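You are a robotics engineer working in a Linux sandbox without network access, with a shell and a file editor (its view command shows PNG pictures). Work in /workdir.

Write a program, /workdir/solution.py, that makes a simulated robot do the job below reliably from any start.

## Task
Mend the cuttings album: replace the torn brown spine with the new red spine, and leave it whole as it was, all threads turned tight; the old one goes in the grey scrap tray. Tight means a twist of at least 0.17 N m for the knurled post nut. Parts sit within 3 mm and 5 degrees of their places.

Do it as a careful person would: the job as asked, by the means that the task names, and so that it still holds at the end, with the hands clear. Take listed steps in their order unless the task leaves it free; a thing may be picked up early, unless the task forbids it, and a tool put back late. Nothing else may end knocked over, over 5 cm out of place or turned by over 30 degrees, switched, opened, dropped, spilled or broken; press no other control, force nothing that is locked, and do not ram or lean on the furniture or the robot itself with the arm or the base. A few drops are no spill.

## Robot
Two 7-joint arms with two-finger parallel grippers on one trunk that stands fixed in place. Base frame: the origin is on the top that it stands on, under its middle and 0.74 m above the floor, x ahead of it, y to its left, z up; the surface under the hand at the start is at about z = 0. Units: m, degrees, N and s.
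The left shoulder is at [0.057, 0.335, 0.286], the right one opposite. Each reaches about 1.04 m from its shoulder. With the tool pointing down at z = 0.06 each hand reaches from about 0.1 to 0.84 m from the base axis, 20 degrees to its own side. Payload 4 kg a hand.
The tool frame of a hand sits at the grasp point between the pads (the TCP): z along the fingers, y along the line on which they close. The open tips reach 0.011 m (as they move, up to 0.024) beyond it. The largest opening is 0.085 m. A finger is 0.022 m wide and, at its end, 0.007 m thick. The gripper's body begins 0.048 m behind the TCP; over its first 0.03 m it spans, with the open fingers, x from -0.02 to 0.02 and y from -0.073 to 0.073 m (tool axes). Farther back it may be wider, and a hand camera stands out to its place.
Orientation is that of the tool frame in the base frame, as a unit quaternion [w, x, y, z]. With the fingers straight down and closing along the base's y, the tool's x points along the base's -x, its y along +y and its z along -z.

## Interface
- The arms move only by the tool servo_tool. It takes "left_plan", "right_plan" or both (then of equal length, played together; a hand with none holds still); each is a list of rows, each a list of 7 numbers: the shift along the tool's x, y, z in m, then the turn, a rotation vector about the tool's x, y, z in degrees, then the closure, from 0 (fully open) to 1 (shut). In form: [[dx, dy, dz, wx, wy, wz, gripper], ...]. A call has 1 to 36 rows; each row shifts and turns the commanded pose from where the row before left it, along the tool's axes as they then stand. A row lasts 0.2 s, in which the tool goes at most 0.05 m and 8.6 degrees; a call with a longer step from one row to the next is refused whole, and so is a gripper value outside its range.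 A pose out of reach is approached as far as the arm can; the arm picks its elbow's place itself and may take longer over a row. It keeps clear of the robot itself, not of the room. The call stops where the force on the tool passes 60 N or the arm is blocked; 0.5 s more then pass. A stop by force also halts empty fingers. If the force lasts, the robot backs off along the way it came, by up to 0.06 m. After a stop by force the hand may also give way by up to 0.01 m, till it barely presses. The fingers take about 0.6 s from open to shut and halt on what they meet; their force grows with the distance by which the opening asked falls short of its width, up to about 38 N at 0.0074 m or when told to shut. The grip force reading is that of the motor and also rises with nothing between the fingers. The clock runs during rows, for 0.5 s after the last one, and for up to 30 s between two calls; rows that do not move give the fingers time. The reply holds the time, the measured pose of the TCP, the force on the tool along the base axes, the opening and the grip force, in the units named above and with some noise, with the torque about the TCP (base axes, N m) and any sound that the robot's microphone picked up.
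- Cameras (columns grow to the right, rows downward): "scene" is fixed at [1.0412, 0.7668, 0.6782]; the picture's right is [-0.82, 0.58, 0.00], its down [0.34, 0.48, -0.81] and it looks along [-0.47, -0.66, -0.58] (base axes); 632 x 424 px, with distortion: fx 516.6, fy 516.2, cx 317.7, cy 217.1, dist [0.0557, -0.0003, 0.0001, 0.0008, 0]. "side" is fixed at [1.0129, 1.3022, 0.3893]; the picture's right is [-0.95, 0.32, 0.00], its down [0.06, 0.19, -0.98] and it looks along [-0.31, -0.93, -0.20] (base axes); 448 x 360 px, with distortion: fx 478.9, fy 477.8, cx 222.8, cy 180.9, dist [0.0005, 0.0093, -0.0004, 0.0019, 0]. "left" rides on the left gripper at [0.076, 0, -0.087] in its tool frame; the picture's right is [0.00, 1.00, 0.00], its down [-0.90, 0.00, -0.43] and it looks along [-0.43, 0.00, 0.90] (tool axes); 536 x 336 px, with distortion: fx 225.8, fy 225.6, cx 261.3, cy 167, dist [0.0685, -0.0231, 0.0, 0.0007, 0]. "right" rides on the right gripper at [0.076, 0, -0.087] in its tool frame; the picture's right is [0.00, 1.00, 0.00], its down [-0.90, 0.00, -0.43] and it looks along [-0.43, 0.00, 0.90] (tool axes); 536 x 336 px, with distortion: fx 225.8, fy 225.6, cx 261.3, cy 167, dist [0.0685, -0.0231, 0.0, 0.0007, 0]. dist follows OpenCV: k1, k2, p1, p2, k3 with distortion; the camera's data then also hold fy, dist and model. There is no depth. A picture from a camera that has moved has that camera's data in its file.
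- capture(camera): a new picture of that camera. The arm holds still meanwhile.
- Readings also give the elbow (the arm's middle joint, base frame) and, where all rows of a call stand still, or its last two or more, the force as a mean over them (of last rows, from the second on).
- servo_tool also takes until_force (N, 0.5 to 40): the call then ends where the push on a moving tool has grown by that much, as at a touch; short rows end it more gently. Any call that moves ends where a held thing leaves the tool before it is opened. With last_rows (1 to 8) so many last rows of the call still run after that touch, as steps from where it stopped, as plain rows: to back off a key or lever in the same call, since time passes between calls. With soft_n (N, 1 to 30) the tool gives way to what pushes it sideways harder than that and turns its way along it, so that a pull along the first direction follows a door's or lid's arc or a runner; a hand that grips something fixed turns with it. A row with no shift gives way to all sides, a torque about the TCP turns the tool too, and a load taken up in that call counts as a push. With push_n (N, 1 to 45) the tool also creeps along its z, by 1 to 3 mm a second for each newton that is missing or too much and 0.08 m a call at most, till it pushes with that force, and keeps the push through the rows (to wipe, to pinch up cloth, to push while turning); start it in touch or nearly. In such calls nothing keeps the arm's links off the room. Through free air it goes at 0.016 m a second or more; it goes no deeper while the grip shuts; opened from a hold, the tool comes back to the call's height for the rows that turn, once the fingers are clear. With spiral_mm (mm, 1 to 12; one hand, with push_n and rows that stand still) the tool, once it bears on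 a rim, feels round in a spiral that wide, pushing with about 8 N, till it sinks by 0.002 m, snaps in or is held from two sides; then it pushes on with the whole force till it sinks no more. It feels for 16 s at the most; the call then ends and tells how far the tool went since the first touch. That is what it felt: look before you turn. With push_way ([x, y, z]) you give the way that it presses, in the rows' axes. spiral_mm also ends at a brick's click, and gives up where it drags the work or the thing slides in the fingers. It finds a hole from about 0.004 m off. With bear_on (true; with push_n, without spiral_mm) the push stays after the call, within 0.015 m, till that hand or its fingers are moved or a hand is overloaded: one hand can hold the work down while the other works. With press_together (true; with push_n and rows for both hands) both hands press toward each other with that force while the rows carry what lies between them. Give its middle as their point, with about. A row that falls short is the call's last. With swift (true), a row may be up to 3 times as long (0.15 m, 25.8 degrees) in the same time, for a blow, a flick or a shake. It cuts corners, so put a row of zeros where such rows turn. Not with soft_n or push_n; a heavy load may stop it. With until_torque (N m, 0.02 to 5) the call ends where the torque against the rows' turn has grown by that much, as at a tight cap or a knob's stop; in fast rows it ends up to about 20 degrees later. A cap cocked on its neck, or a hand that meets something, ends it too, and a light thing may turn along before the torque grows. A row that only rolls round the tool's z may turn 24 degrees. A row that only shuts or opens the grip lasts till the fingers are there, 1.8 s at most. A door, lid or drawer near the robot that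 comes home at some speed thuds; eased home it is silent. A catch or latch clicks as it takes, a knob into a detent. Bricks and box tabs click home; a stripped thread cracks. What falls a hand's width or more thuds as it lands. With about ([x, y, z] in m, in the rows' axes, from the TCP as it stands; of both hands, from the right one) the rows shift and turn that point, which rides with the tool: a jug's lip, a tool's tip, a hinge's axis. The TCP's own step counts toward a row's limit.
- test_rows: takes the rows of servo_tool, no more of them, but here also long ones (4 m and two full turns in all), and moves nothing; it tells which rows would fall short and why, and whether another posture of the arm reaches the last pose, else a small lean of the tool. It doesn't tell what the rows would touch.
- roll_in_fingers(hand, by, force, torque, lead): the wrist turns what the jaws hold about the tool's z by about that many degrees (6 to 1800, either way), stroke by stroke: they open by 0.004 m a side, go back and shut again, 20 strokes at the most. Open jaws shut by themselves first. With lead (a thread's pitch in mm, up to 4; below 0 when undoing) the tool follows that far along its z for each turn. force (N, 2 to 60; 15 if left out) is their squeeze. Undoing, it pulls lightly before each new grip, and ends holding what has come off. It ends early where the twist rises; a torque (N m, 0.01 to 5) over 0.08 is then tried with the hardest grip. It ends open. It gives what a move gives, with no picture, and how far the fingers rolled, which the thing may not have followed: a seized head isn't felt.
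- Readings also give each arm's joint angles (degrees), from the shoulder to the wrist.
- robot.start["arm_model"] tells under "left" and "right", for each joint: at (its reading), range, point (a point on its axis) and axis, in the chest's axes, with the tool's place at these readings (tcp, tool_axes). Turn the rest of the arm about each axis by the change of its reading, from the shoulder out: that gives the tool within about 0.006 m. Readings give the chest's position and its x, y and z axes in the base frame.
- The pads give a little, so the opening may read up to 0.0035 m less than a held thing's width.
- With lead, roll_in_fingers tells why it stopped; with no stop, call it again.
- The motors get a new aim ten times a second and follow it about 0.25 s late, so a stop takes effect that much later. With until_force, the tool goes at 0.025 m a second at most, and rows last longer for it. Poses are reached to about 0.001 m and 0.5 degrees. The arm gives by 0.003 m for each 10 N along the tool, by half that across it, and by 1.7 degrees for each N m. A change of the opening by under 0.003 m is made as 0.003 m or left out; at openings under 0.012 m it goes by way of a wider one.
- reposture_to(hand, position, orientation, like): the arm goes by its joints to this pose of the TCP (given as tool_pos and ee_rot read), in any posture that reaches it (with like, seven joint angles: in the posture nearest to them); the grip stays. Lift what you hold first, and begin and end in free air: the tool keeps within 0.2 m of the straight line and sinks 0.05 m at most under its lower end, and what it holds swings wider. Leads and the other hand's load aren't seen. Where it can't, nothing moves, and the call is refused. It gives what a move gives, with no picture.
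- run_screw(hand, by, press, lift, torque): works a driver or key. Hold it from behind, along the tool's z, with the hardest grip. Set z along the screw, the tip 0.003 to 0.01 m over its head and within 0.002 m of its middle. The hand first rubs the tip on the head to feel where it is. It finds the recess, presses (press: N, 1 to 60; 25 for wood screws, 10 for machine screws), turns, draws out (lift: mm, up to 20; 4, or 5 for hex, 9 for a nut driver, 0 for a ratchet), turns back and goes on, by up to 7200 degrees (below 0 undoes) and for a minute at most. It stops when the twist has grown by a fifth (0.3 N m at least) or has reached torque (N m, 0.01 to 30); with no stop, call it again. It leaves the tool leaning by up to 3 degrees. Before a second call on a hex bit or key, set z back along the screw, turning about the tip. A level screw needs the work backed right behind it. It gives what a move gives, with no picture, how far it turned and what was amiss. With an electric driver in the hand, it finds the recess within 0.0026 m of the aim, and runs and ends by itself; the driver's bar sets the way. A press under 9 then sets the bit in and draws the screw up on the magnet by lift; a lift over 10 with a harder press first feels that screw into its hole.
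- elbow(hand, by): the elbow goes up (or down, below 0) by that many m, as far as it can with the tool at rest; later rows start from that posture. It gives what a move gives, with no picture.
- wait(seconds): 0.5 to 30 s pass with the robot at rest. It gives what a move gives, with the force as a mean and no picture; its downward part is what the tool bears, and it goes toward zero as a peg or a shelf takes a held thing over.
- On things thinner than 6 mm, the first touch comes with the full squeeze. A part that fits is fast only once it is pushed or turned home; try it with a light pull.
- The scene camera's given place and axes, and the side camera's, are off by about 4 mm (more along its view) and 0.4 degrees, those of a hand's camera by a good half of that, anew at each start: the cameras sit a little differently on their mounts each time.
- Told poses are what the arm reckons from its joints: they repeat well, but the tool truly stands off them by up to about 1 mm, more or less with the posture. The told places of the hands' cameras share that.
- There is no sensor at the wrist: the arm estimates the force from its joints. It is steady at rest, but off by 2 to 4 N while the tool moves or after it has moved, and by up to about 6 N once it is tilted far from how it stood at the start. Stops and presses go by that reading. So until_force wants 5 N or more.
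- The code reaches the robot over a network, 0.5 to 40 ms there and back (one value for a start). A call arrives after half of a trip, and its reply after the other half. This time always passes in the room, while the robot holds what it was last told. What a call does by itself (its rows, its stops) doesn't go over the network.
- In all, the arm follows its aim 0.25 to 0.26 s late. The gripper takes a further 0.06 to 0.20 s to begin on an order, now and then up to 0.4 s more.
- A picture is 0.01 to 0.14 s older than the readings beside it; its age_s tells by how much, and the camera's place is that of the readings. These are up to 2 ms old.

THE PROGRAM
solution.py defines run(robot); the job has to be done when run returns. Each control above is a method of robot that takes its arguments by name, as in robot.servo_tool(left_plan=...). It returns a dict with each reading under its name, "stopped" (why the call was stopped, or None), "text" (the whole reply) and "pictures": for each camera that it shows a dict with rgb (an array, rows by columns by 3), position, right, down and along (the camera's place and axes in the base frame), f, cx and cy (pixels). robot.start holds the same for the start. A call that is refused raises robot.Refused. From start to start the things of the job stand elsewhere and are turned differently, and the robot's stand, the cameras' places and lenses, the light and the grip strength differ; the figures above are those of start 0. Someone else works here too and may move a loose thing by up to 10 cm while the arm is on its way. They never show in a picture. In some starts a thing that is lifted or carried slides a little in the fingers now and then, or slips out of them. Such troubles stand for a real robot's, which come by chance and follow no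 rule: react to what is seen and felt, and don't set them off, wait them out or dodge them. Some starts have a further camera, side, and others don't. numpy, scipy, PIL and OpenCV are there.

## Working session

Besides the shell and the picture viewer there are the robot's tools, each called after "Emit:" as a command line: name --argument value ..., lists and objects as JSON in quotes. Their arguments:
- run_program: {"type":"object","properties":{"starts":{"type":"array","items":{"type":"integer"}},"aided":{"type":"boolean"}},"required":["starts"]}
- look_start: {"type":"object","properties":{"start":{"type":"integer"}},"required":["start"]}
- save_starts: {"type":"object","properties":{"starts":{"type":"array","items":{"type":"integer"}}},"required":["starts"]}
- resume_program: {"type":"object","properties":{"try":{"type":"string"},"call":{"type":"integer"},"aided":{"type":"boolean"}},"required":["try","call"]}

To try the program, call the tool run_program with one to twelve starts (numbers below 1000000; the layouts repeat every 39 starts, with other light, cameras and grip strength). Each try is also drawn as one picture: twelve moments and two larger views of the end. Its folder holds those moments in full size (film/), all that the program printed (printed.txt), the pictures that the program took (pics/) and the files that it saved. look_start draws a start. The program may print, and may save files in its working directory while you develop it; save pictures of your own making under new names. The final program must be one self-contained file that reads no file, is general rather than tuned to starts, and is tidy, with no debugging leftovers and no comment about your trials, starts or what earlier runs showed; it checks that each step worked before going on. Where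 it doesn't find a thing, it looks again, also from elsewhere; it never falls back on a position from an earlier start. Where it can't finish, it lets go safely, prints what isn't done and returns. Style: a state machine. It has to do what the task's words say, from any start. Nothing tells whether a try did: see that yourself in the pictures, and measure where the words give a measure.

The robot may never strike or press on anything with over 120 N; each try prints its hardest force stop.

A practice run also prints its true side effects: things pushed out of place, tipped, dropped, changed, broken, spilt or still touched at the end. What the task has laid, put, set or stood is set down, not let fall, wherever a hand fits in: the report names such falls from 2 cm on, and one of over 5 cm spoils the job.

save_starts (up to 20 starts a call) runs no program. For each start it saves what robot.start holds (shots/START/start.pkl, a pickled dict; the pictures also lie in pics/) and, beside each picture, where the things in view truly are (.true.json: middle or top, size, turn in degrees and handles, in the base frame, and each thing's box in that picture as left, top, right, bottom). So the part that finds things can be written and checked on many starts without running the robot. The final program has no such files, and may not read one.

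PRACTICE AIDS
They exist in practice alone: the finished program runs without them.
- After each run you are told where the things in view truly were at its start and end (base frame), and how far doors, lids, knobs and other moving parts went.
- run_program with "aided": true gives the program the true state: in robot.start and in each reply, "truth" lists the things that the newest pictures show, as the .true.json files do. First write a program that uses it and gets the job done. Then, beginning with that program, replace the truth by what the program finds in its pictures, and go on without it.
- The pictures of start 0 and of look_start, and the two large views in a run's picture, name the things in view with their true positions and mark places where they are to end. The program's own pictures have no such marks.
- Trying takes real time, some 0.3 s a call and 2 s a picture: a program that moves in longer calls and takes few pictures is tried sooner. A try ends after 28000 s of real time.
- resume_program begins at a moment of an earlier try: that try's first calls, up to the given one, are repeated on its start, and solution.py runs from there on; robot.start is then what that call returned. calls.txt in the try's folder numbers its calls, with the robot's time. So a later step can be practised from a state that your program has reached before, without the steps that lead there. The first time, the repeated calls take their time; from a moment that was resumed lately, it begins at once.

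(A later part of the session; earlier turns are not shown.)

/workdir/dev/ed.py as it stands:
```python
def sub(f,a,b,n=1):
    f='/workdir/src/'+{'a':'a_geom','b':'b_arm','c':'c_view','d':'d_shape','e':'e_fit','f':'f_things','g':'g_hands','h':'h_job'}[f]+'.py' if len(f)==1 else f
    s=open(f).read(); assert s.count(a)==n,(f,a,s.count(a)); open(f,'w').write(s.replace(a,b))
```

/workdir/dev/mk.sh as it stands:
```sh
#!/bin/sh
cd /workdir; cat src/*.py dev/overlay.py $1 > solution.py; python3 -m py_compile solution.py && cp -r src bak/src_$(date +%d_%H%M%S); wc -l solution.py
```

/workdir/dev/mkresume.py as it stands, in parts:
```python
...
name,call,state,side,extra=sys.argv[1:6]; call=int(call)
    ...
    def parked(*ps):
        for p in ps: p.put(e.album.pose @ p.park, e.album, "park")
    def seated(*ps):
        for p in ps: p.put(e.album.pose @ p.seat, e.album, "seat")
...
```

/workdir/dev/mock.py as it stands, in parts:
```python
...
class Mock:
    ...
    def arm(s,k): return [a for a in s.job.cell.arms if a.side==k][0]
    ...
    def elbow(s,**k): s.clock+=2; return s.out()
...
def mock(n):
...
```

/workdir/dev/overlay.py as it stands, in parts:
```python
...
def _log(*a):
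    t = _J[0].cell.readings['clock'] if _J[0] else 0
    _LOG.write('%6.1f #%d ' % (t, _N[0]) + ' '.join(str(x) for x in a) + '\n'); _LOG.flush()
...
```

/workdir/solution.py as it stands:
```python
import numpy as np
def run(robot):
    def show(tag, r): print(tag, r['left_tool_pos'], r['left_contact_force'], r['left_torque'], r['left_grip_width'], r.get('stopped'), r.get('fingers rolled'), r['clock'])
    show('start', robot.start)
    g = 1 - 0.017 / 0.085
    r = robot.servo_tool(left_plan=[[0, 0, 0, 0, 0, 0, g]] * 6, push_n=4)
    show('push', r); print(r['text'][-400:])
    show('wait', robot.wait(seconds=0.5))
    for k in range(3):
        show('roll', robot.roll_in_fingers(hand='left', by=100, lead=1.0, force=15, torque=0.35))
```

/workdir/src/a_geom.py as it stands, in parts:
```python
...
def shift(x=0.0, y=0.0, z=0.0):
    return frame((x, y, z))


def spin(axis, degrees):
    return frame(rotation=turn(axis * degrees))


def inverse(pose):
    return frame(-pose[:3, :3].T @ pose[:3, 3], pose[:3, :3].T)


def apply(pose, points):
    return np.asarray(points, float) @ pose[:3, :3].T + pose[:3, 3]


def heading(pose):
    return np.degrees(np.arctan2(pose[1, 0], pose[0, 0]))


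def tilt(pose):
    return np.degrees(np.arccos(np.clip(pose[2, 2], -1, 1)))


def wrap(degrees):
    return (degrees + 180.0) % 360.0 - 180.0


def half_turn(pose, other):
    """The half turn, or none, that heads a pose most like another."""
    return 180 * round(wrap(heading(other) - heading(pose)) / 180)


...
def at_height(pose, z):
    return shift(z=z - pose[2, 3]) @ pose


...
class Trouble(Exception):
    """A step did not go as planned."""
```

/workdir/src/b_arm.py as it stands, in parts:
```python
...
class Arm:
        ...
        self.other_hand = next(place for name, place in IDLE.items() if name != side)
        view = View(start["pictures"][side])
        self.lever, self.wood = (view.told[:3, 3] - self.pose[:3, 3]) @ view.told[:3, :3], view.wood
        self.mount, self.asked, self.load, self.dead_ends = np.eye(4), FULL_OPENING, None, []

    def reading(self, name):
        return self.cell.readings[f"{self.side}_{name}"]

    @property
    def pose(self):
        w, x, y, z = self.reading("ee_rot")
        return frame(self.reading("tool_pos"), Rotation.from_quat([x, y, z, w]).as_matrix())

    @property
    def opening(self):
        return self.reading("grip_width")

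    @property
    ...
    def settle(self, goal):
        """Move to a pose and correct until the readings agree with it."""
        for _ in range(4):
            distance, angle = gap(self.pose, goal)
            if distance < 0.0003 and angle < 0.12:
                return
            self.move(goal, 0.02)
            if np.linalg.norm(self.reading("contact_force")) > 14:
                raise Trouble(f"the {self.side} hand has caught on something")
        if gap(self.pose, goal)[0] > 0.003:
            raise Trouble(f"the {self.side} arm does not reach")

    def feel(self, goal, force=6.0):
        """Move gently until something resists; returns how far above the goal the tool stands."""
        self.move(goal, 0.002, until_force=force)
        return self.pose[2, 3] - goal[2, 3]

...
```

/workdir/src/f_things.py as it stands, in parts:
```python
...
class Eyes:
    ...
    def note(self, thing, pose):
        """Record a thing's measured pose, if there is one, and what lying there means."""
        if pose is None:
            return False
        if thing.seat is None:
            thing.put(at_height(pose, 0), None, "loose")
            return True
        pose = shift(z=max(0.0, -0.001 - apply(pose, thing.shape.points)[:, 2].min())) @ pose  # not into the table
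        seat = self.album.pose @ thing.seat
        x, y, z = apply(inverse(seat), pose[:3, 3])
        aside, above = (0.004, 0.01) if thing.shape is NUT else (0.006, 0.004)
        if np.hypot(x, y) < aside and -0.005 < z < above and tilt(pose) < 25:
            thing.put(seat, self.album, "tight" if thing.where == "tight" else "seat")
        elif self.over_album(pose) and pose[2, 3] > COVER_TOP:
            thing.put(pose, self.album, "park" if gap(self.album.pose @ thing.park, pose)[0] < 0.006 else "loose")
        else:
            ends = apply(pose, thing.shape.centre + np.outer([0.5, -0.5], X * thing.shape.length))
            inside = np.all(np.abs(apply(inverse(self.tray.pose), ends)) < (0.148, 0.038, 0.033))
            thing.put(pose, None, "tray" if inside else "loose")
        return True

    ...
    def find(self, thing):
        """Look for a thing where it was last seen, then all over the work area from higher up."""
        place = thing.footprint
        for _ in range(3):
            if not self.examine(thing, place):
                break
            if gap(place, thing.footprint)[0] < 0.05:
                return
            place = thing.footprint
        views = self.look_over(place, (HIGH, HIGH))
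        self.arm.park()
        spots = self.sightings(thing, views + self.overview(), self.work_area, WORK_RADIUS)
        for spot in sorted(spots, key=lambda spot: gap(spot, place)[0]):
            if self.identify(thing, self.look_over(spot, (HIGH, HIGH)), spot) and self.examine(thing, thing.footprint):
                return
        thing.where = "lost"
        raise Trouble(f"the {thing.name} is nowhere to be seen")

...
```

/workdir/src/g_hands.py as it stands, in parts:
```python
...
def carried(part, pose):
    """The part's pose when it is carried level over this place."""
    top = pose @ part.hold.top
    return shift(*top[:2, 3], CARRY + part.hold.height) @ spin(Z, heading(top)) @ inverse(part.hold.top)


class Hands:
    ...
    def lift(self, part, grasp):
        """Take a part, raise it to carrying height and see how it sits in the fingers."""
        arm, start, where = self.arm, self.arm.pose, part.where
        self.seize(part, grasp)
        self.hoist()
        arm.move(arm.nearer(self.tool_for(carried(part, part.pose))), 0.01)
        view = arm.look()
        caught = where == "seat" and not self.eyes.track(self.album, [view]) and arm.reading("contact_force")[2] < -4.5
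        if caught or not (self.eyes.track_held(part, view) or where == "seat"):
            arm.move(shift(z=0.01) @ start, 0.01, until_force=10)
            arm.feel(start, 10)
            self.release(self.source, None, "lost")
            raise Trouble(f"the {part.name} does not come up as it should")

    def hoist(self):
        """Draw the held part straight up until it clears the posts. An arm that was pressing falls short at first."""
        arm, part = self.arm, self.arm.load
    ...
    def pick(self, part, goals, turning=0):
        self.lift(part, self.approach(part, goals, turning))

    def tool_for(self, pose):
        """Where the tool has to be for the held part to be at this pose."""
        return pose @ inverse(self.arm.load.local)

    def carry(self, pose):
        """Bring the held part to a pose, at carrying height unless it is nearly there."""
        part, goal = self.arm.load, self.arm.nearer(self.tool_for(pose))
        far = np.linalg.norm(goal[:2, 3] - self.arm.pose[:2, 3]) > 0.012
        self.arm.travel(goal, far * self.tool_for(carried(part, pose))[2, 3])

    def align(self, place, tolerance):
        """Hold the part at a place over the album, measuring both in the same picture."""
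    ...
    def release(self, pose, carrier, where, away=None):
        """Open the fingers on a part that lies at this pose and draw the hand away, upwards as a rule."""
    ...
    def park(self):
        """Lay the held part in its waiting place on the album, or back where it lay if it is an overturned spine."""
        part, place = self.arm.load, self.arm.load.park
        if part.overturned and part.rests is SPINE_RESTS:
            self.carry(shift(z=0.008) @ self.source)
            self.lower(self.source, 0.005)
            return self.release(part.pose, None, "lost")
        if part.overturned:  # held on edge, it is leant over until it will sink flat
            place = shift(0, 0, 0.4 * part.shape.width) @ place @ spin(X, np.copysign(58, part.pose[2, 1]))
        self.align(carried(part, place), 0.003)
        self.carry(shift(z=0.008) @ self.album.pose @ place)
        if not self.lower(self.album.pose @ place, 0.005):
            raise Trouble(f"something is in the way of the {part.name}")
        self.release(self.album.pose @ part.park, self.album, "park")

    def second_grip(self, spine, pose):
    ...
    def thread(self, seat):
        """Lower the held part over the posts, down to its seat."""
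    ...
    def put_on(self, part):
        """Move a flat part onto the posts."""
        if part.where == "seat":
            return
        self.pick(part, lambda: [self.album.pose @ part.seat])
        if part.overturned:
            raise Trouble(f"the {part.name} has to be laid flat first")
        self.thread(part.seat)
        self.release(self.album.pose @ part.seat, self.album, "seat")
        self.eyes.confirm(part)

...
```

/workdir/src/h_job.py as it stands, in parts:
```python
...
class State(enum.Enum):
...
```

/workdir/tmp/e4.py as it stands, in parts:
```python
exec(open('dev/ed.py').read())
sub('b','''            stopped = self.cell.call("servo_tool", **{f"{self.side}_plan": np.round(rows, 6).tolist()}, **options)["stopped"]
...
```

```bash
cd /workdir && python3 - <<'E'
exec(open('dev/ed.py').read())
sub('f','''        x, y, z = apply(inverse(seat), pose[:3, 3])
        aside, above = (0.004, 0.01) if thing.shape is NUT else (0.006, 0.004)
        if np.hypot(x, y) < aside and -0.005 < z < above and tilt(pose) < 25:
''','''        x, y, z = apply(inverse(seat), pose[:3, 3])
        aside, above, askew = (0.004, 0.01, 180) if thing.shape is NUT else (0.006, 0.004, 4)
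        square = abs(wrap(heading(pose) + half_turn(pose, seat) - heading(seat))) < askew
        if np.hypot(x, y) < aside and -0.005 < z < above and square and tilt(pose) < 25:
''')
sub('g','''        if part.overturned:  # held on edge, it is leant over until it will sink flat
            place = shift(0, 0, 0.4 * part.shape.width) @ place @ spin(X, np.copysign(58, part.pose[2, 1]))
''','''        if part.overturned:  # held on edge, it is leant over until it will sink flat
            side = np.sign(part.pose[2, 1])
            edge = shift(0, -side * part.shape.width / 2, -part.shape.thickness)
            place = place @ edge @ spin(X, 58 * side) @ inverse(edge)
''')
sub('g','''        self.release(self.album.pose @ part.park, self.album, "park")
''','''        self.release(self.album.pose @ part.park, self.album, "lost" if part.overturned else "park")
''')
sub('b','''    @property
    def wound(self):''','''    def steady(self):
        """Whether the tool stays where it is; after a touch the arm may give way for a moment."""
        before = self.pose
        self.cell.call("wait", seconds=0.5)
        return gap(before, self.pose)[0] < 0.001

    @property
    def wound(self):''')
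sub('g','''        for _ in range(3):
            self.align(above, 0.0006)
            arm.settle(self.tool_for(self.album.pose @ above))
            arm.feel(self.tool_for(shift(z=-0.011) @ self.album.pose @ above))
            if abs(nut.pose[2, 3] - NUT_START) < 0.003:
                return
            nut.seized = nut.local = inverse(arm.pose) @ at_height(arm.pose @ nut.seized, NUT_START)
            self.hoist()
''','''        for _ in range(4):
            self.align(above, 0.0006)
            arm.settle(self.tool_for(self.album.pose @ above))
            arm.feel(self.tool_for(shift(z=-0.011) @ self.album.pose @ above))
            if abs(nut.pose[2, 3] - NUT_START) > 0.003:
                nut.seized = nut.local = inverse(arm.pose) @ at_height(arm.pose @ nut.seized, NUT_START)
            elif arm.steady():
                return
            self.hoist()
''')
E
grep -n "def wait\|def roll_in" dev/mock.py; cat dev/mkresume.py; cat tmp/extra.txt; cat dev/flip.py
```

```text
46:    def roll_in_fingers(s,hand,by,**k):
"""usage: mkresume.py RUN CALL STATE side 'python lines setting part states'  -> dev/resume.py"""
exec(open('/workdir/dev/rr.py').read())
name,call,state,side,extra=sys.argv[1:6]; call=int(call)
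R=Run(name); st=start(0)
mounts={s:[d['mount'] for c,d in R.v.items() if d['side']==s][-1].tolist() for s in('left','right')}
alb=[d['pose'] for k,c,d in R.rec if k=='fit' and d['shape']=='ALBUM' and c<=call and d['score']>.6][-1]
model=json.loads(json.dumps(st['arm_model'],default=lambda a:a.tolist()))
open('/workdir/dev/resume.py','w').write(f'''

# ================================================================ dev: go on from a moment of an earlier try
def run(robot):
    start = dict(robot.start); start.setdefault("arm_model", {model!r})
    start["pictures"] = {{s: robot.capture(camera=s)["pictures"][s] for s in ("left", "right")}}
    for k in ("chest position", "chest axes"): start.setdefault(k, {dict((k,np.array(st[k]).tolist()) for k in("chest position","chest axes"))!r}[k])
    class Proxy:
        def __getattr__(s, k): return start if k == "start" else getattr(robot, k)
    _J[0] = job = Job(Proxy()); e = job.eyes
    for a in job.cell.arms:
        a.mount = np.array({mounts!r}[a.side]); a.wood = np.array({dict((k,v.tolist()) for k,v in R.wood.items())!r}[a.side]); a.asked = min(a.opening, FULL_OPENING)
        if a.side == {side!r}: e.arm = a
    e.album.put(at_height(np.array({alb.tolist()!r}), 0), None, "loose"); e.work_area = e.album.pose[:2, 3]
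    def parked(*ps):
        for p in ps: p.put(e.album.pose @ p.park, e.album, "park")
    def seated(*ps):
        for p in ps: p.put(e.album.pose @ p.seat, e.album, "seat")
    {extra}
    job.failed = State.{state}; job.survey = lambda: State.RECOVER
    try: job.run()
    except Exception: _log(traceback.format_exc()); _print(traceback.format_exc()[-600:])
    _log('END'); _dump()
''')
parked(*e.nuts, e.bar); seated(e.new, e.strip); e.old.put(shift(.49,-.25,.02), None, "tray")
    h = job.hands; todo = [shift(0, .0345, .0475), shift(0, .0085, .073) @ spin(X, -25), shift(0, .0075, .076) @ spin(X, -35), shift(0, -.0075, .074) @ spin(X, 30), shift(.03, .034, .0475) @ spin(Z, 2)]
    def stage():
        _log('STAGE', len(todo), e.strip.where); job.failures.clear()
        if not todo: return State.DONE
        P = todo.pop(0); job.failed = State.FIT_STRIP
        h.pick(e.strip, lambda: [e.album.pose @ P]); h.align(carried(e.strip, P), .001); h.carry(e.album.pose @ P); h.arm.settle(h.tool_for(e.album.pose @ P))
        h.release(e.strip.pose, None, "lost"); return State.RECOVER
    job.fit_bar = stage


# ================================================================ dev: practise recovery of overturned spines
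_RNG = [None]; _MODE = [None]; _DROPS = collections.Counter()
def _lifting(self, part, grasp):
    if _RNG[0] is None: _RNG[0] = np.random.default_rng(int(abs(self.album.pose[:3].sum()) * 1e7))
    _MODE[0] = None
    if part.shape.height > 0.02 and not part.overturned and _DROPS[part] < (3 if part is self.eyes.new else 1):
        _MODE[0] = _RNG[0].random()
_wrap(Hands, 'lift', before=_lifting)
_play = Arm.play
def _dropping(self, poses, **o):
    r, m = _RNG[0], _MODE[0]
    if self.load and m and len(poses) > 1 and not o and self.pose[2, 3] > 0.1 and (np.hypot(*(poses[-1][:2, 3] - self.pose[:2, 3])) > 0.015 or abs(wrap(heading(poses[-1]) - heading(self.pose))) > 15) and r.random() < 0.7:
        k = r.integers(1, len(poses))
        _MODE[0] = None; part, asked = self.load, self.asked; _DROPS[part] += 1
        _play(self, list(poses[:k])); back = self.pose
        roll = r.choice([-45, 45, 45, 35])
        try: self.move(self.nearer(part.pose @ spin(X, roll) @ inverse(part.local)))
        except Trouble: pass
        _log('  DROP', part.name, 'in album frame', _ps(inverse(_J[0].eyes.album.pose) @ part.pose))
        self.load = None; self.asked = 0.085; _play(self, [self.pose]); self.move(shift(z=0.03) @ back)
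        self.asked = asked; self.load = part; _play(self, [self.pose])
        return _play(self, list(poses[k:]), **o)
    return _play(self, poses, **o)
Arm.play = _dropping
```

```bash
cd /workdir && python3 - <<'E'
exec(open('dev/ed.py').read())
sub('g','''        if part.overturned:
            raise Trouble(f"the {part.name} has to be laid flat first")
        self.thread(part.seat)''','''        self.thread(part.seat)''')
sub('g','''            raise Trouble(f"the {part.name} does not come up as it should")
''','''            raise Trouble(f"the {part.name} does not come up as it should")
        if part.overturned and part.rests is not SPINE_RESTS:
            raise Trouble(f"the {part.name} has to be laid flat first")
''')
sub('dev/mock.py','''    def roll_in_fingers(s,hand,by,**k):''','''    def wait(s,seconds): return s.elbow('left',0)
    def roll_in_fingers(s,hand,by,**k):''')
E
sed -n 1,75p dev/mock.py | cut -c1-200; grep -a "STAGE\|identify packing" runs/03[1-4]*/log.txt | cut -c1-150
```

```text
exec(open('/workdir/dev/lib.py').read())
import types
class Mock:
    class Refused(Exception): pass
    def __init__(s,n):
        s.n=n; s.t=truth(n); s.start=start(n); s.r=dict(s.start); s.clock=0; s.bad=collections.defaultdict(float); s.turns=0; s.notes=[]
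        s.P={}; s.J={}
        for k in('left','right'):
            w,x,y,z=s.r[k+'_ee_rot']; s.P[k]=frame(s.r[k+'_tool_pos'],Rotation.from_quat([x,y,z,w]).as_matrix()); s.J[k]=s.r[k+'_joint angles'][6]*(1 if k=='left' else -1)
    def arm(s,k): return [a for a in s.job.cell.arms if a.side==k][0]
    def out(s,**kw):
        for k in('left','right'):
            x,y,z,w=Rotation.from_matrix(s.P[k][:3,:3]).as_quat(); s.r[k+'_ee_rot']=[w,x,y,z]; s.r[k+'_tool_pos']=s.P[k][:3,3].tolist()
            if s.J[k] is not None: s.r[k+"_joint angles"]=[s.arm(k).base_sense*s.arm(k).azimuth(s.P[k])]+[0]*4+[70]+[s.J[k]*(1 if k=='left' else -1)]; s.r[k+'_elbow']=[0.057,.335*(1 if k=='left' else 
        return {**s.r,'stopped':None,'clock':s.clock,**kw}
    def note(s,k,v):
        if v>s.bad[k]: s.bad[k]=v; s.bad_at[k]=s.state
    bad_at={}
    def check(s,k):
        a=s.arm(k); P=s.P[k]; tw=a.twist(P); s.J[k]=tw if s.J[k] is None else s.J[k]+wrap(tw-s.J[k])
        st=np.linalg.norm(apply(P,WRIST)-a.shoulder)
        if os.environ.get('V') and st>.73: sys.stdout.write(f'{s.state} {k} {P[:3,3]} {st:.3f} tw {tw:.0f}\n')
        way=apply(P,WRIST)-a.shoulder; fp=np.arccos(min(1,st/.76))-np.arcsin(way[2]/st); f=np.r_[unit(way[:2])*np.cos(fp),-np.sin(fp)]; j6=np.degrees(np.arccos(f@P[:3,2])); s.note('j6',j6); s.note('j6
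        pts=[[x,y,z] for x in(-.02,.02) for y in(-.073,.073) for z in(-.048,-.09)]+[[.1,y,z] for y in(-.03,.03) for z in(-.065,-.11)]+[[0,y,.02] for y in(-.05,.05)]+[[x,y,z] for x,y in((.05,0),(-.05,0
        pts=apply(P,pts)
        if a.load: sh=a.load.shape; pts=np.r_[pts,apply(P@a.load.local,[[x*sh.length/2,y*sh.width/2,z] for x in(-1,0,1) for y in(-1,1) for z in(0,-sh.height)])]
        s.note('wall',-pts[:,1].min()+s.t.get('small linen hamper',{'centre':[0,-.6]})['centre'][1]+0.15)
        s.note('other',0.3-np.linalg.norm(apply(P,WRIST)[:2]-apply(s.P['left' if k=='right' else 'right'],WRIST)[:2])); s.note('base',0.3-np.linalg.norm(pts[:,:2]-a.other_base,axis=1).min())
        for name in('album leaflet','small linen hamper'):
            if name not in s.t: continue
            t=s.t[name]; F=true_flat(t); L,W,H=t['size']
            if (F[:2,1]@(s.A[:2,3]-F[:2,3]))<0: F=F@spin(Z,180)
            q=apply(inverse(F),pts); d=np.c_[abs(q[:,0])-L/2,abs(q[:,1])-W/2,q[:,2]-max(H,.133)]
            if 'leaf' in name: d=np.c_[d,((q[:,1]-W/2)*H+q[:,2]*W)/np.hypot(H,W)]
            s.note(name[-6:],0.3-d.max(1).min())
    def servo_tool(s,left_plan=None,right_plan=None,**o):
        k='left' if left_plan else 'right'; rows=left_plan or right_plan; assert len(rows)<=36
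        for r in rows:
            assert np.linalg.norm(r[:3])<=.05 and np.linalg.norm(r[3:6])<=8.6 and 0<=r[6]<=1,r
            s.P[k]=s.P[k]@frame(r[:3],turn(r[3:6])); s.check(k); s.clock+=.2
        a=s.arm(k); s.r[k+'_grip_width']=max((1-r[6])*.085,a.load.hold.width if a.load else 0); s.clock+=.5
        return s.out()
    def reposture_to(s,hand,position,orientation,like):
        s.P[hand]=frame(position,Rotation.from_quat(np.roll(orientation,-1)).as_matrix()); s.J[hand]=None; s.check(hand); s.notes.append('REPOSTURE'); return s.out()
    def elbow(s,**k): s.clock+=2; return s.out()
    def wait(s,seconds): return s.elbow('left',0)
    def roll_in_fingers(s,hand,by,**k):
        s.turns+=1; s.clock+=50; s.r[hand+'_grip_width']=.025; s.r[hand+'_contact_force']=[0,0,0]
        return s.out(**{'fingers rolled':by,'stopped':None if s.turns%3 else 'it has come off' if by<0 else 'rose to the torque'})
class V:
    mount=np.eye(4)
def mock(n):
    R=Mock(n); t=R.t; R.A=true_album(t); T={'album':R.A,'red spine':true_red(t['new red spine']),'scrap tray':true_flat(t['grey scrap tray'])}
    if os.environ.get('FLIP'):
        g=np.random.default_rng(n+1000*int(os.environ['FLIP'])); P=T['red spine']
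        for _ in range(200):
            u=g.random(); xy=P[:2,3]*u+R.A[:2,3]*(1-u)+g.normal(0,.06,2); Q=shift(*xy,0)@spin(Z,heading(P)*u+(heading(P)+wrap(heading(R.A)-heading(P)))*(1-u)+g.normal(0,15))@SPINE_RESTS[g.choice([2,2,
            q=apply(inverse(R.A)@Q,np.outer(np.linspace(-.12,.12,9),X))
            if not ((abs(q[:,0])<.145)&(q[:,1]>-.045)).any() and q[:,1].max()<.15: break
        T['red spine']=Q
    Arm.look=lambda s:V(); Eyes.overview=lambda s:[]; Eyes.sightings=lambda s,th,v,*a:[at_height(shift(*T[th.name][:3,3])@spin(Z,heading(T[th.name]))@shift(y=th.shape.middle),0)]
    Eyes.fit=lambda s,th,v,g,*a,**k:(g,1.0)
    def ident(s,th,v,p): return s.note(th,T[th.name] if th.name in T else th.pose)
    Eyes.identify=ident
    G=globals(); G['patches']=lambda *a:[R.A@shift(0,.086)]; G['fit_edges']=lambda v,s,g,*a:g; G['support']=lambda v,s,p,*a:1.0 if gap(p,R.A)[1]<5 else 0
    def lower(s,place,slack): s.arm.feel(s.tool_for(place)); return True
    Hands.lower=lower
    def sop(s,nut): s.align(at_height(nut.seat,NUT_START+.007),.0006); s.arm.feel(s.tool_for(s.album.pose@at_height(nut.seat,NUT_START)))
    Hands.set_on_post=sop
    job=R.job=Job(R)
    def lift(s,part,grasp):
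        c=s.choice=CH[0]; d=np.degrees(np.arcsin(abs(grasp[1,2]))); R.notes.append(part.name.split()[0 if 'spine' in part.name else 1][:3]+':'+c[1].side[0]+('%+d'%c[3] if c[3] else '')+('@%d'%round((g
    Hands.lift=lift
    for st in State:
        if st is not State.DONE:
runs/031_start199/log.txt: 795.4 #23   identify packing strip True loose 519.1 97.1 25.0 y73.1 p-8.1 r-1.0 cpu6
runs/032_start199/log.txt: 795.1 #22   identify packing strip True seat 556.0 87.3 46.0 y75.5 p0.0 r0.0 cpu6
runs/032_start199/log.txt: 810.6 #32   identify packing strip True seat 556.0 87.3 46.0 y75.5 p0.0 r0.0 cpu12
runs/033_start199/log.txt: 799.9 #19   identify packing strip True loose 555.9 89.6 50.6 y75.5 p0.0 r0.0 cpu6
runs/033_start199/log.txt: 815.7 #29   identify packing strip True seat 557.2 87.7 46.0 y75.6 p0.0 r0.0 cpu12
runs/034_start199/log.txt: 789.2 #9 STAGE 5 seat
runs/034_start199/log.txt: 837.8 #60   identify packing strip True loose 524.8 98.6 38.5 y75.7 p0.0 r0.0 cpu5
runs/034_start199/log.txt: 979.1 #193 STAGE 4 seat
runs/034_start199/log.txt:1031.9 #248   identify packing strip True loose 525.9 94.0 44.2 y75.6 p-2.2 r-20.1 cpu14
runs/034_start199/log.txt:1074.2 #287 STAGE 3 seat
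runs/034_start199/log.txt:1137.8 #344   identify packing strip True loose 530.1 96.4 40.6 y75.4 p0.7 r-24.0 cpu18
runs/034_start199/log.txt:1232.0 #435 STAGE 2 seat
runs/034_start199/log.txt:1281.6 #486   identify packing strip True loose 601.9 74.3 5.2 y75.8 p0.0 r0.0 cpu21
runs/034_start199/log.txt:1387.4 #568 STAGE 1 seat
runs/034_start199/log.txt:1433.9 #617   identify packing strip True loose 530.2 127.5 41.0 y76.1 p1.0 r-1.4 cpu26
runs/034_start199/log.txt:1565.0 #735 STAGE 0 seat
```

```bash
cd /workdir && sed -i "s/def wait(s,seconds): return s.elbow('left',0)/def wait(s,seconds): return s.elbow()/" dev/mock.py && tail -12 runs/036_start192/solution.py | cut -c1-260; grep -a "PRINT\|identify packing\|release\|lowered" runs/036_start192/log.txt | cut -c1-150 | head -20
```

```text
        a.mount = np.array({'left': [[0.9999986923540127, 0.0003246091403020242, 0.0015842724420528668, 0.0034293945122024524], [-0.00032055272185781836, 0.9999966717854541, -0.002560012493564971, 0.0018501876989051108], [-0.0015850981727089705, 0.002559501303
        if a.side == 'left': e.arm = a
    e.album.put(at_height(np.array([[0.1434932344957196, -0.9896512980105449, 0.0, 0.6108769564709464], [0.989651298010545, 0.14349323449571957, 0.0, -0.013065471477569443], [0.0, 0.0, 1.0, -0.0005595729892569272], [0.0, 0.0, 0.0, 1.0]]), 0), None, "loose"); e
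    def parked(*ps):
        for p in ps: p.put(e.album.pose @ p.park, e.album, "park")
    def seated(*ps):
        for p in ps: p.put(e.album.pose @ p.seat, e.album, "seat")
    parked(*e.nuts, e.bar); seated(e.old, e.strip); e.strip.where = "lost"; job.scrap_old = lambda: State.DONE
    job.failed = State.LIFT_STRIP; job.survey = lambda: State.RECOVER
    try: job.run()
    except Exception: _log(traceback.format_exc()); _print(traceback.format_exc()[-600:])
    _log('END'); _dump()
 668.6 #22   identify packing strip True loose 604.7 -14.4 47.8 y81.5 p0.1 r107.7 cpu6
 721.8 #63   lowered True -0.2 -2.9 -2.2 y-0.3 p0.2 r-0.0
 721.8 #63   release packing strip park
 735.5 #76   identify packing strip True loose 540.7 2.3 42.8 y82.0 p-0.2 r11.2 cpu9
 735.5 #76 PRINT Trouble while taking the packing strip off: the packing strip is not where it was laid.
 773.5 #111   lowered True 0.3 -0.0 1.5 y0.0 p0.1 r0.3
 773.5 #111   release packing strip park
```

```bash
cd /workdir && cat > tmp/extra2.txt <<'E'
parked(*e.nuts, e.bar); seated(e.old, e.strip); e.strip.where = "lost"
    h = job.hands; todo = [shift(0, 0, .049) @ spin(Z, 20), shift(.004, 0.002, .049) @ spin(Z, -17)]
    def stage():
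        _log('STAGE', len(todo), e.strip.where); job.failures.clear()
        if not todo: return State.DONE
        P = todo.pop(0); job.failed = State.FIT_STRIP
        h.pick(e.strip, lambda: [e.album.pose @ P]); h.align(carried(e.strip, P), .001); h.carry(e.album.pose @ P); h.arm.settle(h.tool_for(e.album.pose @ P))
        h.release(e.strip.pose, None, "lost"); return State.RECOVER
    job.fit_bar = job.scrap_old = stage
E
python3 dev/mkresume.py 029_start192 270 LIFT_STRIP left "$(cat tmp/extra2.txt)" && sh dev/mk.sh dev/resume.py
```

```text
1690 solution.py
```

Emit:
resume_program --try "029_start192" --call 270

```text
start 192: the program ran to its end; ended at 946 s after 276 calls; force stops 0; side effects: none; picture: runs/040_start192/film.png
truly, at the start (base frame, m): green album block middle [0.547, -0.004, 0.03], turned 82.0 degrees; new red spine middle [0.433, 0.348, 0.022], turned -99.0 degrees; packing strip middle [0.612, -0.013, 0.043], turned 82.0 degrees; brass clamp bar middle [0.612, -0.013, 0.05], turned 82.0 degrees; knurled post nut middle [0.601, -0.087, 0.059], turned 82.0 degrees; knurled post nut middle [0.623, 0.061, 0.059], turned 82.0 degrees; torn brown spine middle [0.614, -0.013, 0.023], turned 82.0 degrees; grey scrap tray top [0.501, -0.325, 0.004], turned 93.0 degrees; grey scrap tray middle [0.501, -0.325, 0.015], turned 93.0 degrees; spine rest middle [0.46, 0.347, 0.018], turned 79.0 degrees; album leaflet middle [0.182, -0.026, 0.133], turned 87.0 degrees; small yellow t-shirt middle [0.252, -0.503, 0.043], its own corners (two of the hem, then the upper outer ends) [[0.315, -0.515, 0.007], [0.236, -0.528, 0.007], [0.229, -0.435, 0.026], [0.307, -0.56, 0.006]], the middle of its top edge [0.161, -0.449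, 0.006], 15% lying open; small linen hamper middle [0.255, -0.502, 0.045], turned 90.0 degrees
truly, at the end (base frame, m): green album block middle [0.546, -0.004, 0.03], turned 82.0 degrees; new red spine middle [0.433, 0.348, 0.022], turned -99.0 degrees; packing strip middle [0.611, -0.013, 0.043], turned 82.0 degrees; brass clamp bar middle [0.482, 0.005, 0.036], turned 82.0 degrees; knurled post nut middle [0.505, -0.086, 0.037], turned 67.0 degrees; knurled post nut middle [0.528, 0.085, 0.037], turned 82.0 degrees; torn brown spine middle [0.614, -0.014, 0.023], turned 82.0 degrees; grey scrap tray top [0.501, -0.325, 0.004], turned 93.0 degrees; red patch lead middle [0.344, 0.5, 0.003]; white patch lead middle [0.344, 0.56, 0.003]; grey scrap tray middle [0.501, -0.325, 0.015], turned 93.0 degrees; red patch plug middle [0.231, 0.483, 0.007], turned 90.0 degrees; spine rest middle [0.46, 0.347, 0.018], turned 79.0 degrees; album leaflet middle [0.182, -0.026, 0.133], turned 87.0 degrees
705 Trouble while taking the packing strip off: the packing strip has to be laid flat first.
```

```bash
cd /workdir; grep -a "PRINT\|identify packing\|release\|lowered\|STAGE" runs/040_start192/log.txt | cut -c1-150 | head -30
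```

```text
 669.7 #23   identify packing strip True loose 605.3 -14.5 49.2 y81.5 p0.0 r106.4 cpu5
 704.9 #44 PRINT Trouble while taking the packing strip off: the packing strip has to be laid flat first.
 714.0 #53   lowered True 0.5 -1.3 -0.9 y-0.5 p0.0 r0.2
 714.0 #53   release packing strip lost
 740.6 #75   identify packing strip True loose 548.7 7.2 38.3 y81.5 p0.0 r0.0 cpu9
 765.8 #99   lowered True 0.1 -0.9 0.1 y-0.3 p0.0 r-0.2
 765.8 #99   release packing strip park
 768.1 #102 STAGE 2 park
 793.4 #126   release packing strip lost
 818.9 #150   identify packing strip True loose 610.8 -14.8 46.4 y101.8 p0.0 r0.0 cpu12
 857.5 #183   lowered True 0.3 0.3 -0.4 y0.0 p-0.0 r-0.0
 857.5 #183   release packing strip seat
 859.7 #186 STAGE 1 seat
 882.6 #211   release packing strip lost
 907.3 #234   identify packing strip True loose 610.1 -9.9 46.2 y65.2 p0.0 r0.0 cpu14
 943.5 #271   lowered True 0.4 -0.3 -0.0 y0.2 p-0.3 r-0.3
 943.5 #271   release packing strip seat
 946.2 #274 STAGE 0 seat
```

```bash
cd /workdir && sh dev/mk.sh dev/drop.py; cat dev/sum.py
```

```text
1686 solution.py
import sys,glob,re,os
for d in sorted(glob.glob('/workdir/runs/'+sys.argv[1])):
    L=open(d+'/log.txt').read().split('\n'); out=[]
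    n=lambda s:sum(bool(re.search(s,l)) for l in L)
    rolls=[re.search(r'roll_ \w (\S+) (.*?) z',l) for l in L if ' roll_ ' in l]
    print(os.path.basename(d),'plan',n('  plan '),'idF',n('identify .* False'),'idT',n('identify .* True'),'heldF',n('held .* False'),'lowF',n('lowered False'),'snd',n('SOUND'),'rolls',' '.join('%d%s'%(float(r[1]),'T' if 'rose to the torque' in r[2] else 'o' if 'come off' in r[2] else '?' if r[2].strip() else '') for r in rolls))
    for l in L:
        if 'SOUND' in l or ('PRINT' in l and 'mended' not in l) or 'Error' in l: print('     ',re.sub(r'\s+',' ',l)[:150])
```

Emit:
run_program --starts '[231,232,233,234,235,236,237,238,239,240,241,242]'

```text
start 231: the program ran to its end; ended at 1869 s after 1200 calls; force stops 0; side effects: ca spine on the floor; picture: runs/041_start231/film.png
truly, at the start (base frame, m): green album block middle [0.547, -0.004, 0.03], turned 82.0 degrees; new red spine middle [0.433, 0.348, 0.022], turned -99.0 degrees; packing strip middle [0.612, -0.013, 0.043], turned 82.0 degrees; brass clamp bar middle [0.612, -0.013, 0.05], turned 82.0 degrees; knurled post nut middle [0.601, -0.087, 0.059], turned 82.0 degrees; knurled post nut middle [0.623, 0.061, 0.059], turned 82.0 degrees; torn brown spine middle [0.614, -0.013, 0.023], turned 82.0 degrees; grey scrap tray top [0.501, -0.325, 0.004], turned 93.0 degrees; grey scrap tray middle [0.501, -0.325, 0.015], turned 93.0 degrees; album leaflet middle [0.182, -0.026, 0.133], turned 87.0 degrees; spine rest middle [0.46, 0.347, 0.018], turned 79.0 degrees; small yellow t-shirt middle [0.252, -0.503, 0.043], its own corners (two of the hem, then the upper outer ends) [[0.315, -0.515, 0.007], [0.236, -0.528, 0.007], [0.229, -0.435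, 0.026], [0.307, -0.56, 0.006]], the middle of its top edge [0.161, -0.449, 0.006], 15% lying open; small linen hamper middle [0.255, -0.502, 0.045], turned 90.0 degrees
truly, at the end (base frame, m): green album block middle [0.546, -0.004, 0.03], turned 82.0 degrees; new red spine middle [1.502, 0.003, -0.723], turned -127.0 degrees; packing strip middle [0.551, -0.004, 0.035], turned 82.0 degrees; brass clamp bar middle [0.48, 0.005, 0.036], turned 82.0 degrees; knurled post nut middle [0.505, -0.085, 0.037], turned 66.0 degrees; knurled post nut middle [0.529, 0.084, 0.037], turned 166.0 degrees; torn brown spine middle [0.492, -0.322, 0.008], turned 95.0 degrees; grey scrap tray top [0.501, -0.325, 0.004], turned 93.0 degrees; red patch lead middle [0.344, 0.5, 0.003]; white patch lead middle [0.344, 0.56, 0.003]; red patch plug middle [0.231, 0.517, 0.007], turned 90.0 degrees; red patch plug middle [0.231, 0.483, 0.007], turned 90.0 degrees; white patch plug middle [0.231, 0.544, 0.007], turned 90.0 degrees; white patch plug middle [0.231, 0.578, 0.007], turned 90.0 degrees; small yellow t-shirt middle [0.252, -0.503, 0.043], its own corners (two of the hem, then the upper outer ends) [[0.315, -0.515, 0.007], [0.236, -0.528, 0.007], [0.229, -0.435, 0.026], [0.307, -0.56, 0.006]], the middle of its top edge [0.161, -0.449, 0.006], 15% lying open; spine rest middle [0.46, 0.347, 0.018], turned 79.0 degrees
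286 Trouble while taking the post nuts off: the post nut slipped out of the fingers.
602 Trouble while taking the clamp bar off: the clamp bar slipped out of the fingers.
715 Trouble while taking the clamp bar off: the fingers do not get down round the clamp bar.
754 Trouble while taking the clamp bar off: the clamp bar slipped out of the fingers.
806 Trouble while taking the packing strip off: the packing strip slipped out of the fingers.
882 Trouble while putting the brown spine in the tray: the brown spine slipped out of the fingers.
964 Trouble while fitting the red spine: the red spine slipped out of the fingers.
1080 Trouble while clearing the hand after trouble: the red spine is nowhere to be seen.
1191 Trouble while clearing the hand after trouble: the red spine is nowhere to be seen.
1299 Trouble while clearing the hand after trouble: the red spine is nowhere to be seen.
1410 Trouble while clearing the hand after trouble: the red spine is nowhere to be seen.
1521 Trouble while clearing the hand after trouble: the red spine is nowhere to be seen.
1638 Trouble while clearing the hand after trouble: the red spine is nowhere to be seen.
1752 Trouble while clearing the hand after trouble: the red spine is nowhere to be seen.
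1864 Trouble while clearing the hand after trouble: the red spine is nowhere to be seen.
1864 Not done: fitting the red spine; putting the packing strip back; putting the clamp bar back; turning the post nuts tight; checking the finished album.

start 232: the program ran to its end; ended at 1313 s after 594 calls; force stops 0; side effects: none; picture: runs/041_start232/film.png
truly, at the start (base frame, m): green album block middle [0.604, 0.004, 0.03], turned 85.0 degrees; new red spine middle [0.524, 0.293, 0.026], turned 103.0 degrees; packing strip middle [0.669, -0.001, 0.043], turned 85.0 degrees; brass clamp bar middle [0.669, -0.001, 0.05], turned 85.0 degrees; knurled post nut middle [0.663, -0.076, 0.059], turned 85.0 degrees; knurled post nut middle [0.676, 0.073, 0.059], turned 85.0 degrees; torn brown spine middle [0.671, -0.001, 0.023], turned 85.0 degrees; grey scrap tray top [0.555, -0.315, 0.004], turned 113.0 degrees; grey scrap tray middle [0.555, -0.315, 0.015], turned 113.0 degrees; album leaflet middle [0.233, -0.02, 0.133], turned 81.0 degrees; small yellow t-shirt middle [0.302, -0.503, 0.043], its own corners (two of the hem, then the upper outer ends) [[0.365, -0.515, 0.007], [0.286, -0.527, 0.007], [0.279, -0.435, 0.026], [0.357, -0.56, 0.006]], the middle of its top edge [0.211, -0.449, 0.006], 15% lying open; small linen hamper middle [0.305, -0.502, 0.045], turned 90.0 degrees; spine rest middle [0.522, 0.293, 0.018], turned 103.0 degrees
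truly, at the end (base frame, m): green album block middle [0.604, 0.004, 0.03], turned 85.0 degrees; new red spine middle [0.671, -0.003, 0.023], turned 85.0 degrees; packing strip middle [0.669, -0.003, 0.043], turned 85.0 degrees; brass clamp bar middle [0.669, -0.003, 0.05], turned 85.0 degrees; knurled post nut middle [0.663, -0.077, 0.059], turned -54.0 degrees; knurled post nut middle [0.676, 0.073, 0.059], turned -36.0 degrees; torn brown spine middle [0.56, -0.316, 0.008], turned 113.0 degrees; grey scrap tray top [0.555, -0.315, 0.004], turned 113.0 degrees; red patch lead middle [0.394, 0.5, 0.003]; red patch plug middle [0.281, 0.517, 0.007], turned 90.0 degrees; red patch plug middle [0.281, 0.483, 0.007], turned 90.0 degrees; white patch plug middle [0.281, 0.544, 0.007], turned 90.0 degrees; white patch lead middle [0.394, 0.56, 0.003]; white patch plug middle [0.281, 0.578, 0.007], turned 90.0 degrees; small yellow t-shirt middle [0.302, -0.503, 0.043], its own corners (two of the hem, then the upper outer ends) [[0.365, -0.515, 0.007], [0.286, -0.527, 0.007], [0.279, -0.435, 0.026], [0.357, -0.56, 0.006]], the middle of its top edge [0.211, -0.449, 0.006], 15% lying open; album leaflet middle [0.233, -0.02, 0.133], turned 81.0 degrees
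593 Trouble while taking the packing strip off: the packing strip slipped out of the fingers.
803 Trouble while putting the clamp bar back: the clamp bar slipped out of the fingers.
1059 Trouble while turning the post nuts tight: the post nut slipped out of the fingers.
1313 The album is mended.

start 233: the program ran to its end; ended at 1392 s after 821 calls; force stops 0; side effects: ca scrap was pushed out of place; picture: runs/041_start233/film.png
truly, at the start (base frame, m): green album block middle [0.561, -0.046, 0.03], turned 105.0 degrees; new red spine middle [0.508, 0.256, 0.026], turned 101.0 degrees; packing strip middle [0.625, -0.028, 0.043], turned 105.0 degrees; brass clamp bar middle [0.624, -0.028, 0.05], turned 105.0 degrees; knurled post nut middle [0.644, -0.101, 0.059], turned 105.0 degrees; knurled post nut middle [0.605, 0.044, 0.059], turned 105.0 degrees; torn brown spine middle [0.626, -0.028, 0.023], turned 105.0 degrees; grey scrap tray top [0.487, -0.348, 0.004], turned 94.0 degrees; album leaflet middle [0.239, -0.045, 0.133], turned 73.0 degrees; grey scrap tray middle [0.487, -0.348, 0.015], turned 94.0 degrees; spine rest middle [0.506, 0.256, 0.018], turned 101.0 degrees; small yellow t-shirt middle [0.302, -0.553, 0.043], its own corners (two of the hem, then the upper outer ends) [[0.365, -0.565, 0.007], [0.286, -0.577, 0.007], [0.279, -0.485, 0.026], [0.357, -0.61, 0.006]], the middle of its top edge [0.211, -0.499, 0.006], 15% lying open; small linen hamper middle [0.305, -0.552, 0.045], turned 90.0 degrees
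truly, at the end (base frame, m): green album block middle [0.565, -0.042, 0.03], turned 109.0 degrees; new red spine middle [0.508, 0.256, 0.026], turned 101.0 degrees; packing strip middle [0.569, -0.041, 0.035], turned 109.0 degrees; brass clamp bar middle [0.504, -0.064, 0.036], turned 108.0 degrees; knurled post nut middle [0.565, -0.132, 0.037], turned 94.0 degrees; knurled post nut middle [0.51, 0.029, 0.037], turned 170.0 degrees; torn brown spine middle [0.486, -0.264, 0.023], turned 115.0 degrees; grey scrap tray top [0.52, -0.298, 0.004], turned 115.0 degrees; white patch lead middle [0.394, 0.51, 0.003]; white patch plug middle [0.281, 0.494, 0.007], turned 90.0 degrees; white patch plug middle [0.281, 0.528, 0.007], turned 90.0 degrees; red patch plug middle [0.281, 0.467, 0.007], turned 90.0 degrees; red patch lead middle [0.394, 0.45, 0.003]; red patch plug middle [0.281, 0.433, 0.007], turned 90.0 degrees; album leaflet middle [0.239, -0.045, 0.133], turned 73.0 degrees; grey scrap tray middle [0.52, -0.298, 0.015], turned 115.0 degrees
287 Trouble while taking the post nuts off: the post nut slipped out of the fingers.
645 Trouble while taking the packing strip off: the packing strip slipped out of the fingers.
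694 Trouble while taking the packing strip off: the packing strip slipped out of the fingers.
772 Trouble while putting the brown spine in the tray: the brown spine slipped out of the fingers.
842 Trouble while putting the brown spine in the tray: the brown spine slipped out of the fingers.
920 Trouble while putting the brown spine in the tray: the brown spine slipped out of the fingers.
992 Trouble while putting the brown spine in the tray: the brown spine slipped out of the fingers.
1062 Trouble while putting the brown spine in the tray: the brown spine slipped out of the fingers.
1132 Trouble while putting the brown spine in the tray: the brown spine slipped out of the fingers.
1202 Trouble while putting the brown spine in the tray: the brown spine slipped out of the fingers.
1320 Trouble while putting the brown spine in the tray: the brown spine slipped out of the fingers.
1386 Trouble while putting the brown spine in the tray: the brown spine slipped out of the fingers.
1386 Not done: putting the brown spine in the tray; fitting the red spine; putting the packing strip back; putting the clamp bar back; turning the post nuts tight; checking the finished album.

start 234: the program ran to its end; ended at 1837 s after 990 calls; force stops 0; side effects: none; picture: runs/041_start234/film.png
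truly, at the start (base frame, m): green album block middle [0.567, 0.106, 0.03], turned 105.0 degrees; new red spine middle [0.589, 0.431, 0.023], turned 108.0 degrees; packing strip middle [0.631, 0.124, 0.043], turned 105.0 degrees; brass clamp bar middle [0.631, 0.124, 0.05], turned 105.0 degrees; knurled post nut middle [0.651, 0.052, 0.059], turned 105.0 degrees; knurled post nut middle [0.611, 0.196, 0.059], turned 105.0 degrees; torn brown spine middle [0.633, 0.124, 0.023], turned 105.0 degrees; grey scrap tray top [0.546, -0.223, 0.004], turned 105.0 degrees; grey scrap tray middle [0.546, -0.223, 0.015], turned 105.0 degrees; album leaflet middle [0.21, 0.008, 0.133], turned 86.0 degrees; spine rest middle [0.527, 0.399, 0.018], turned 84.0 degrees; small yellow t-shirt middle [0.302, -0.403, 0.043], its own corners (two of the hem, then the upper outer ends) [[0.365, -0.415, 0.007], [0.286, -0.427, 0.007], [0.279, -0.335, 0.026], [0.357, -0.46, 0.006]], the middle of its top edge [0.211, -0.349, 0.006], 15% lying open; small linen hamper middle [0.305, -0.402, 0.045], turned 90.0 degrees
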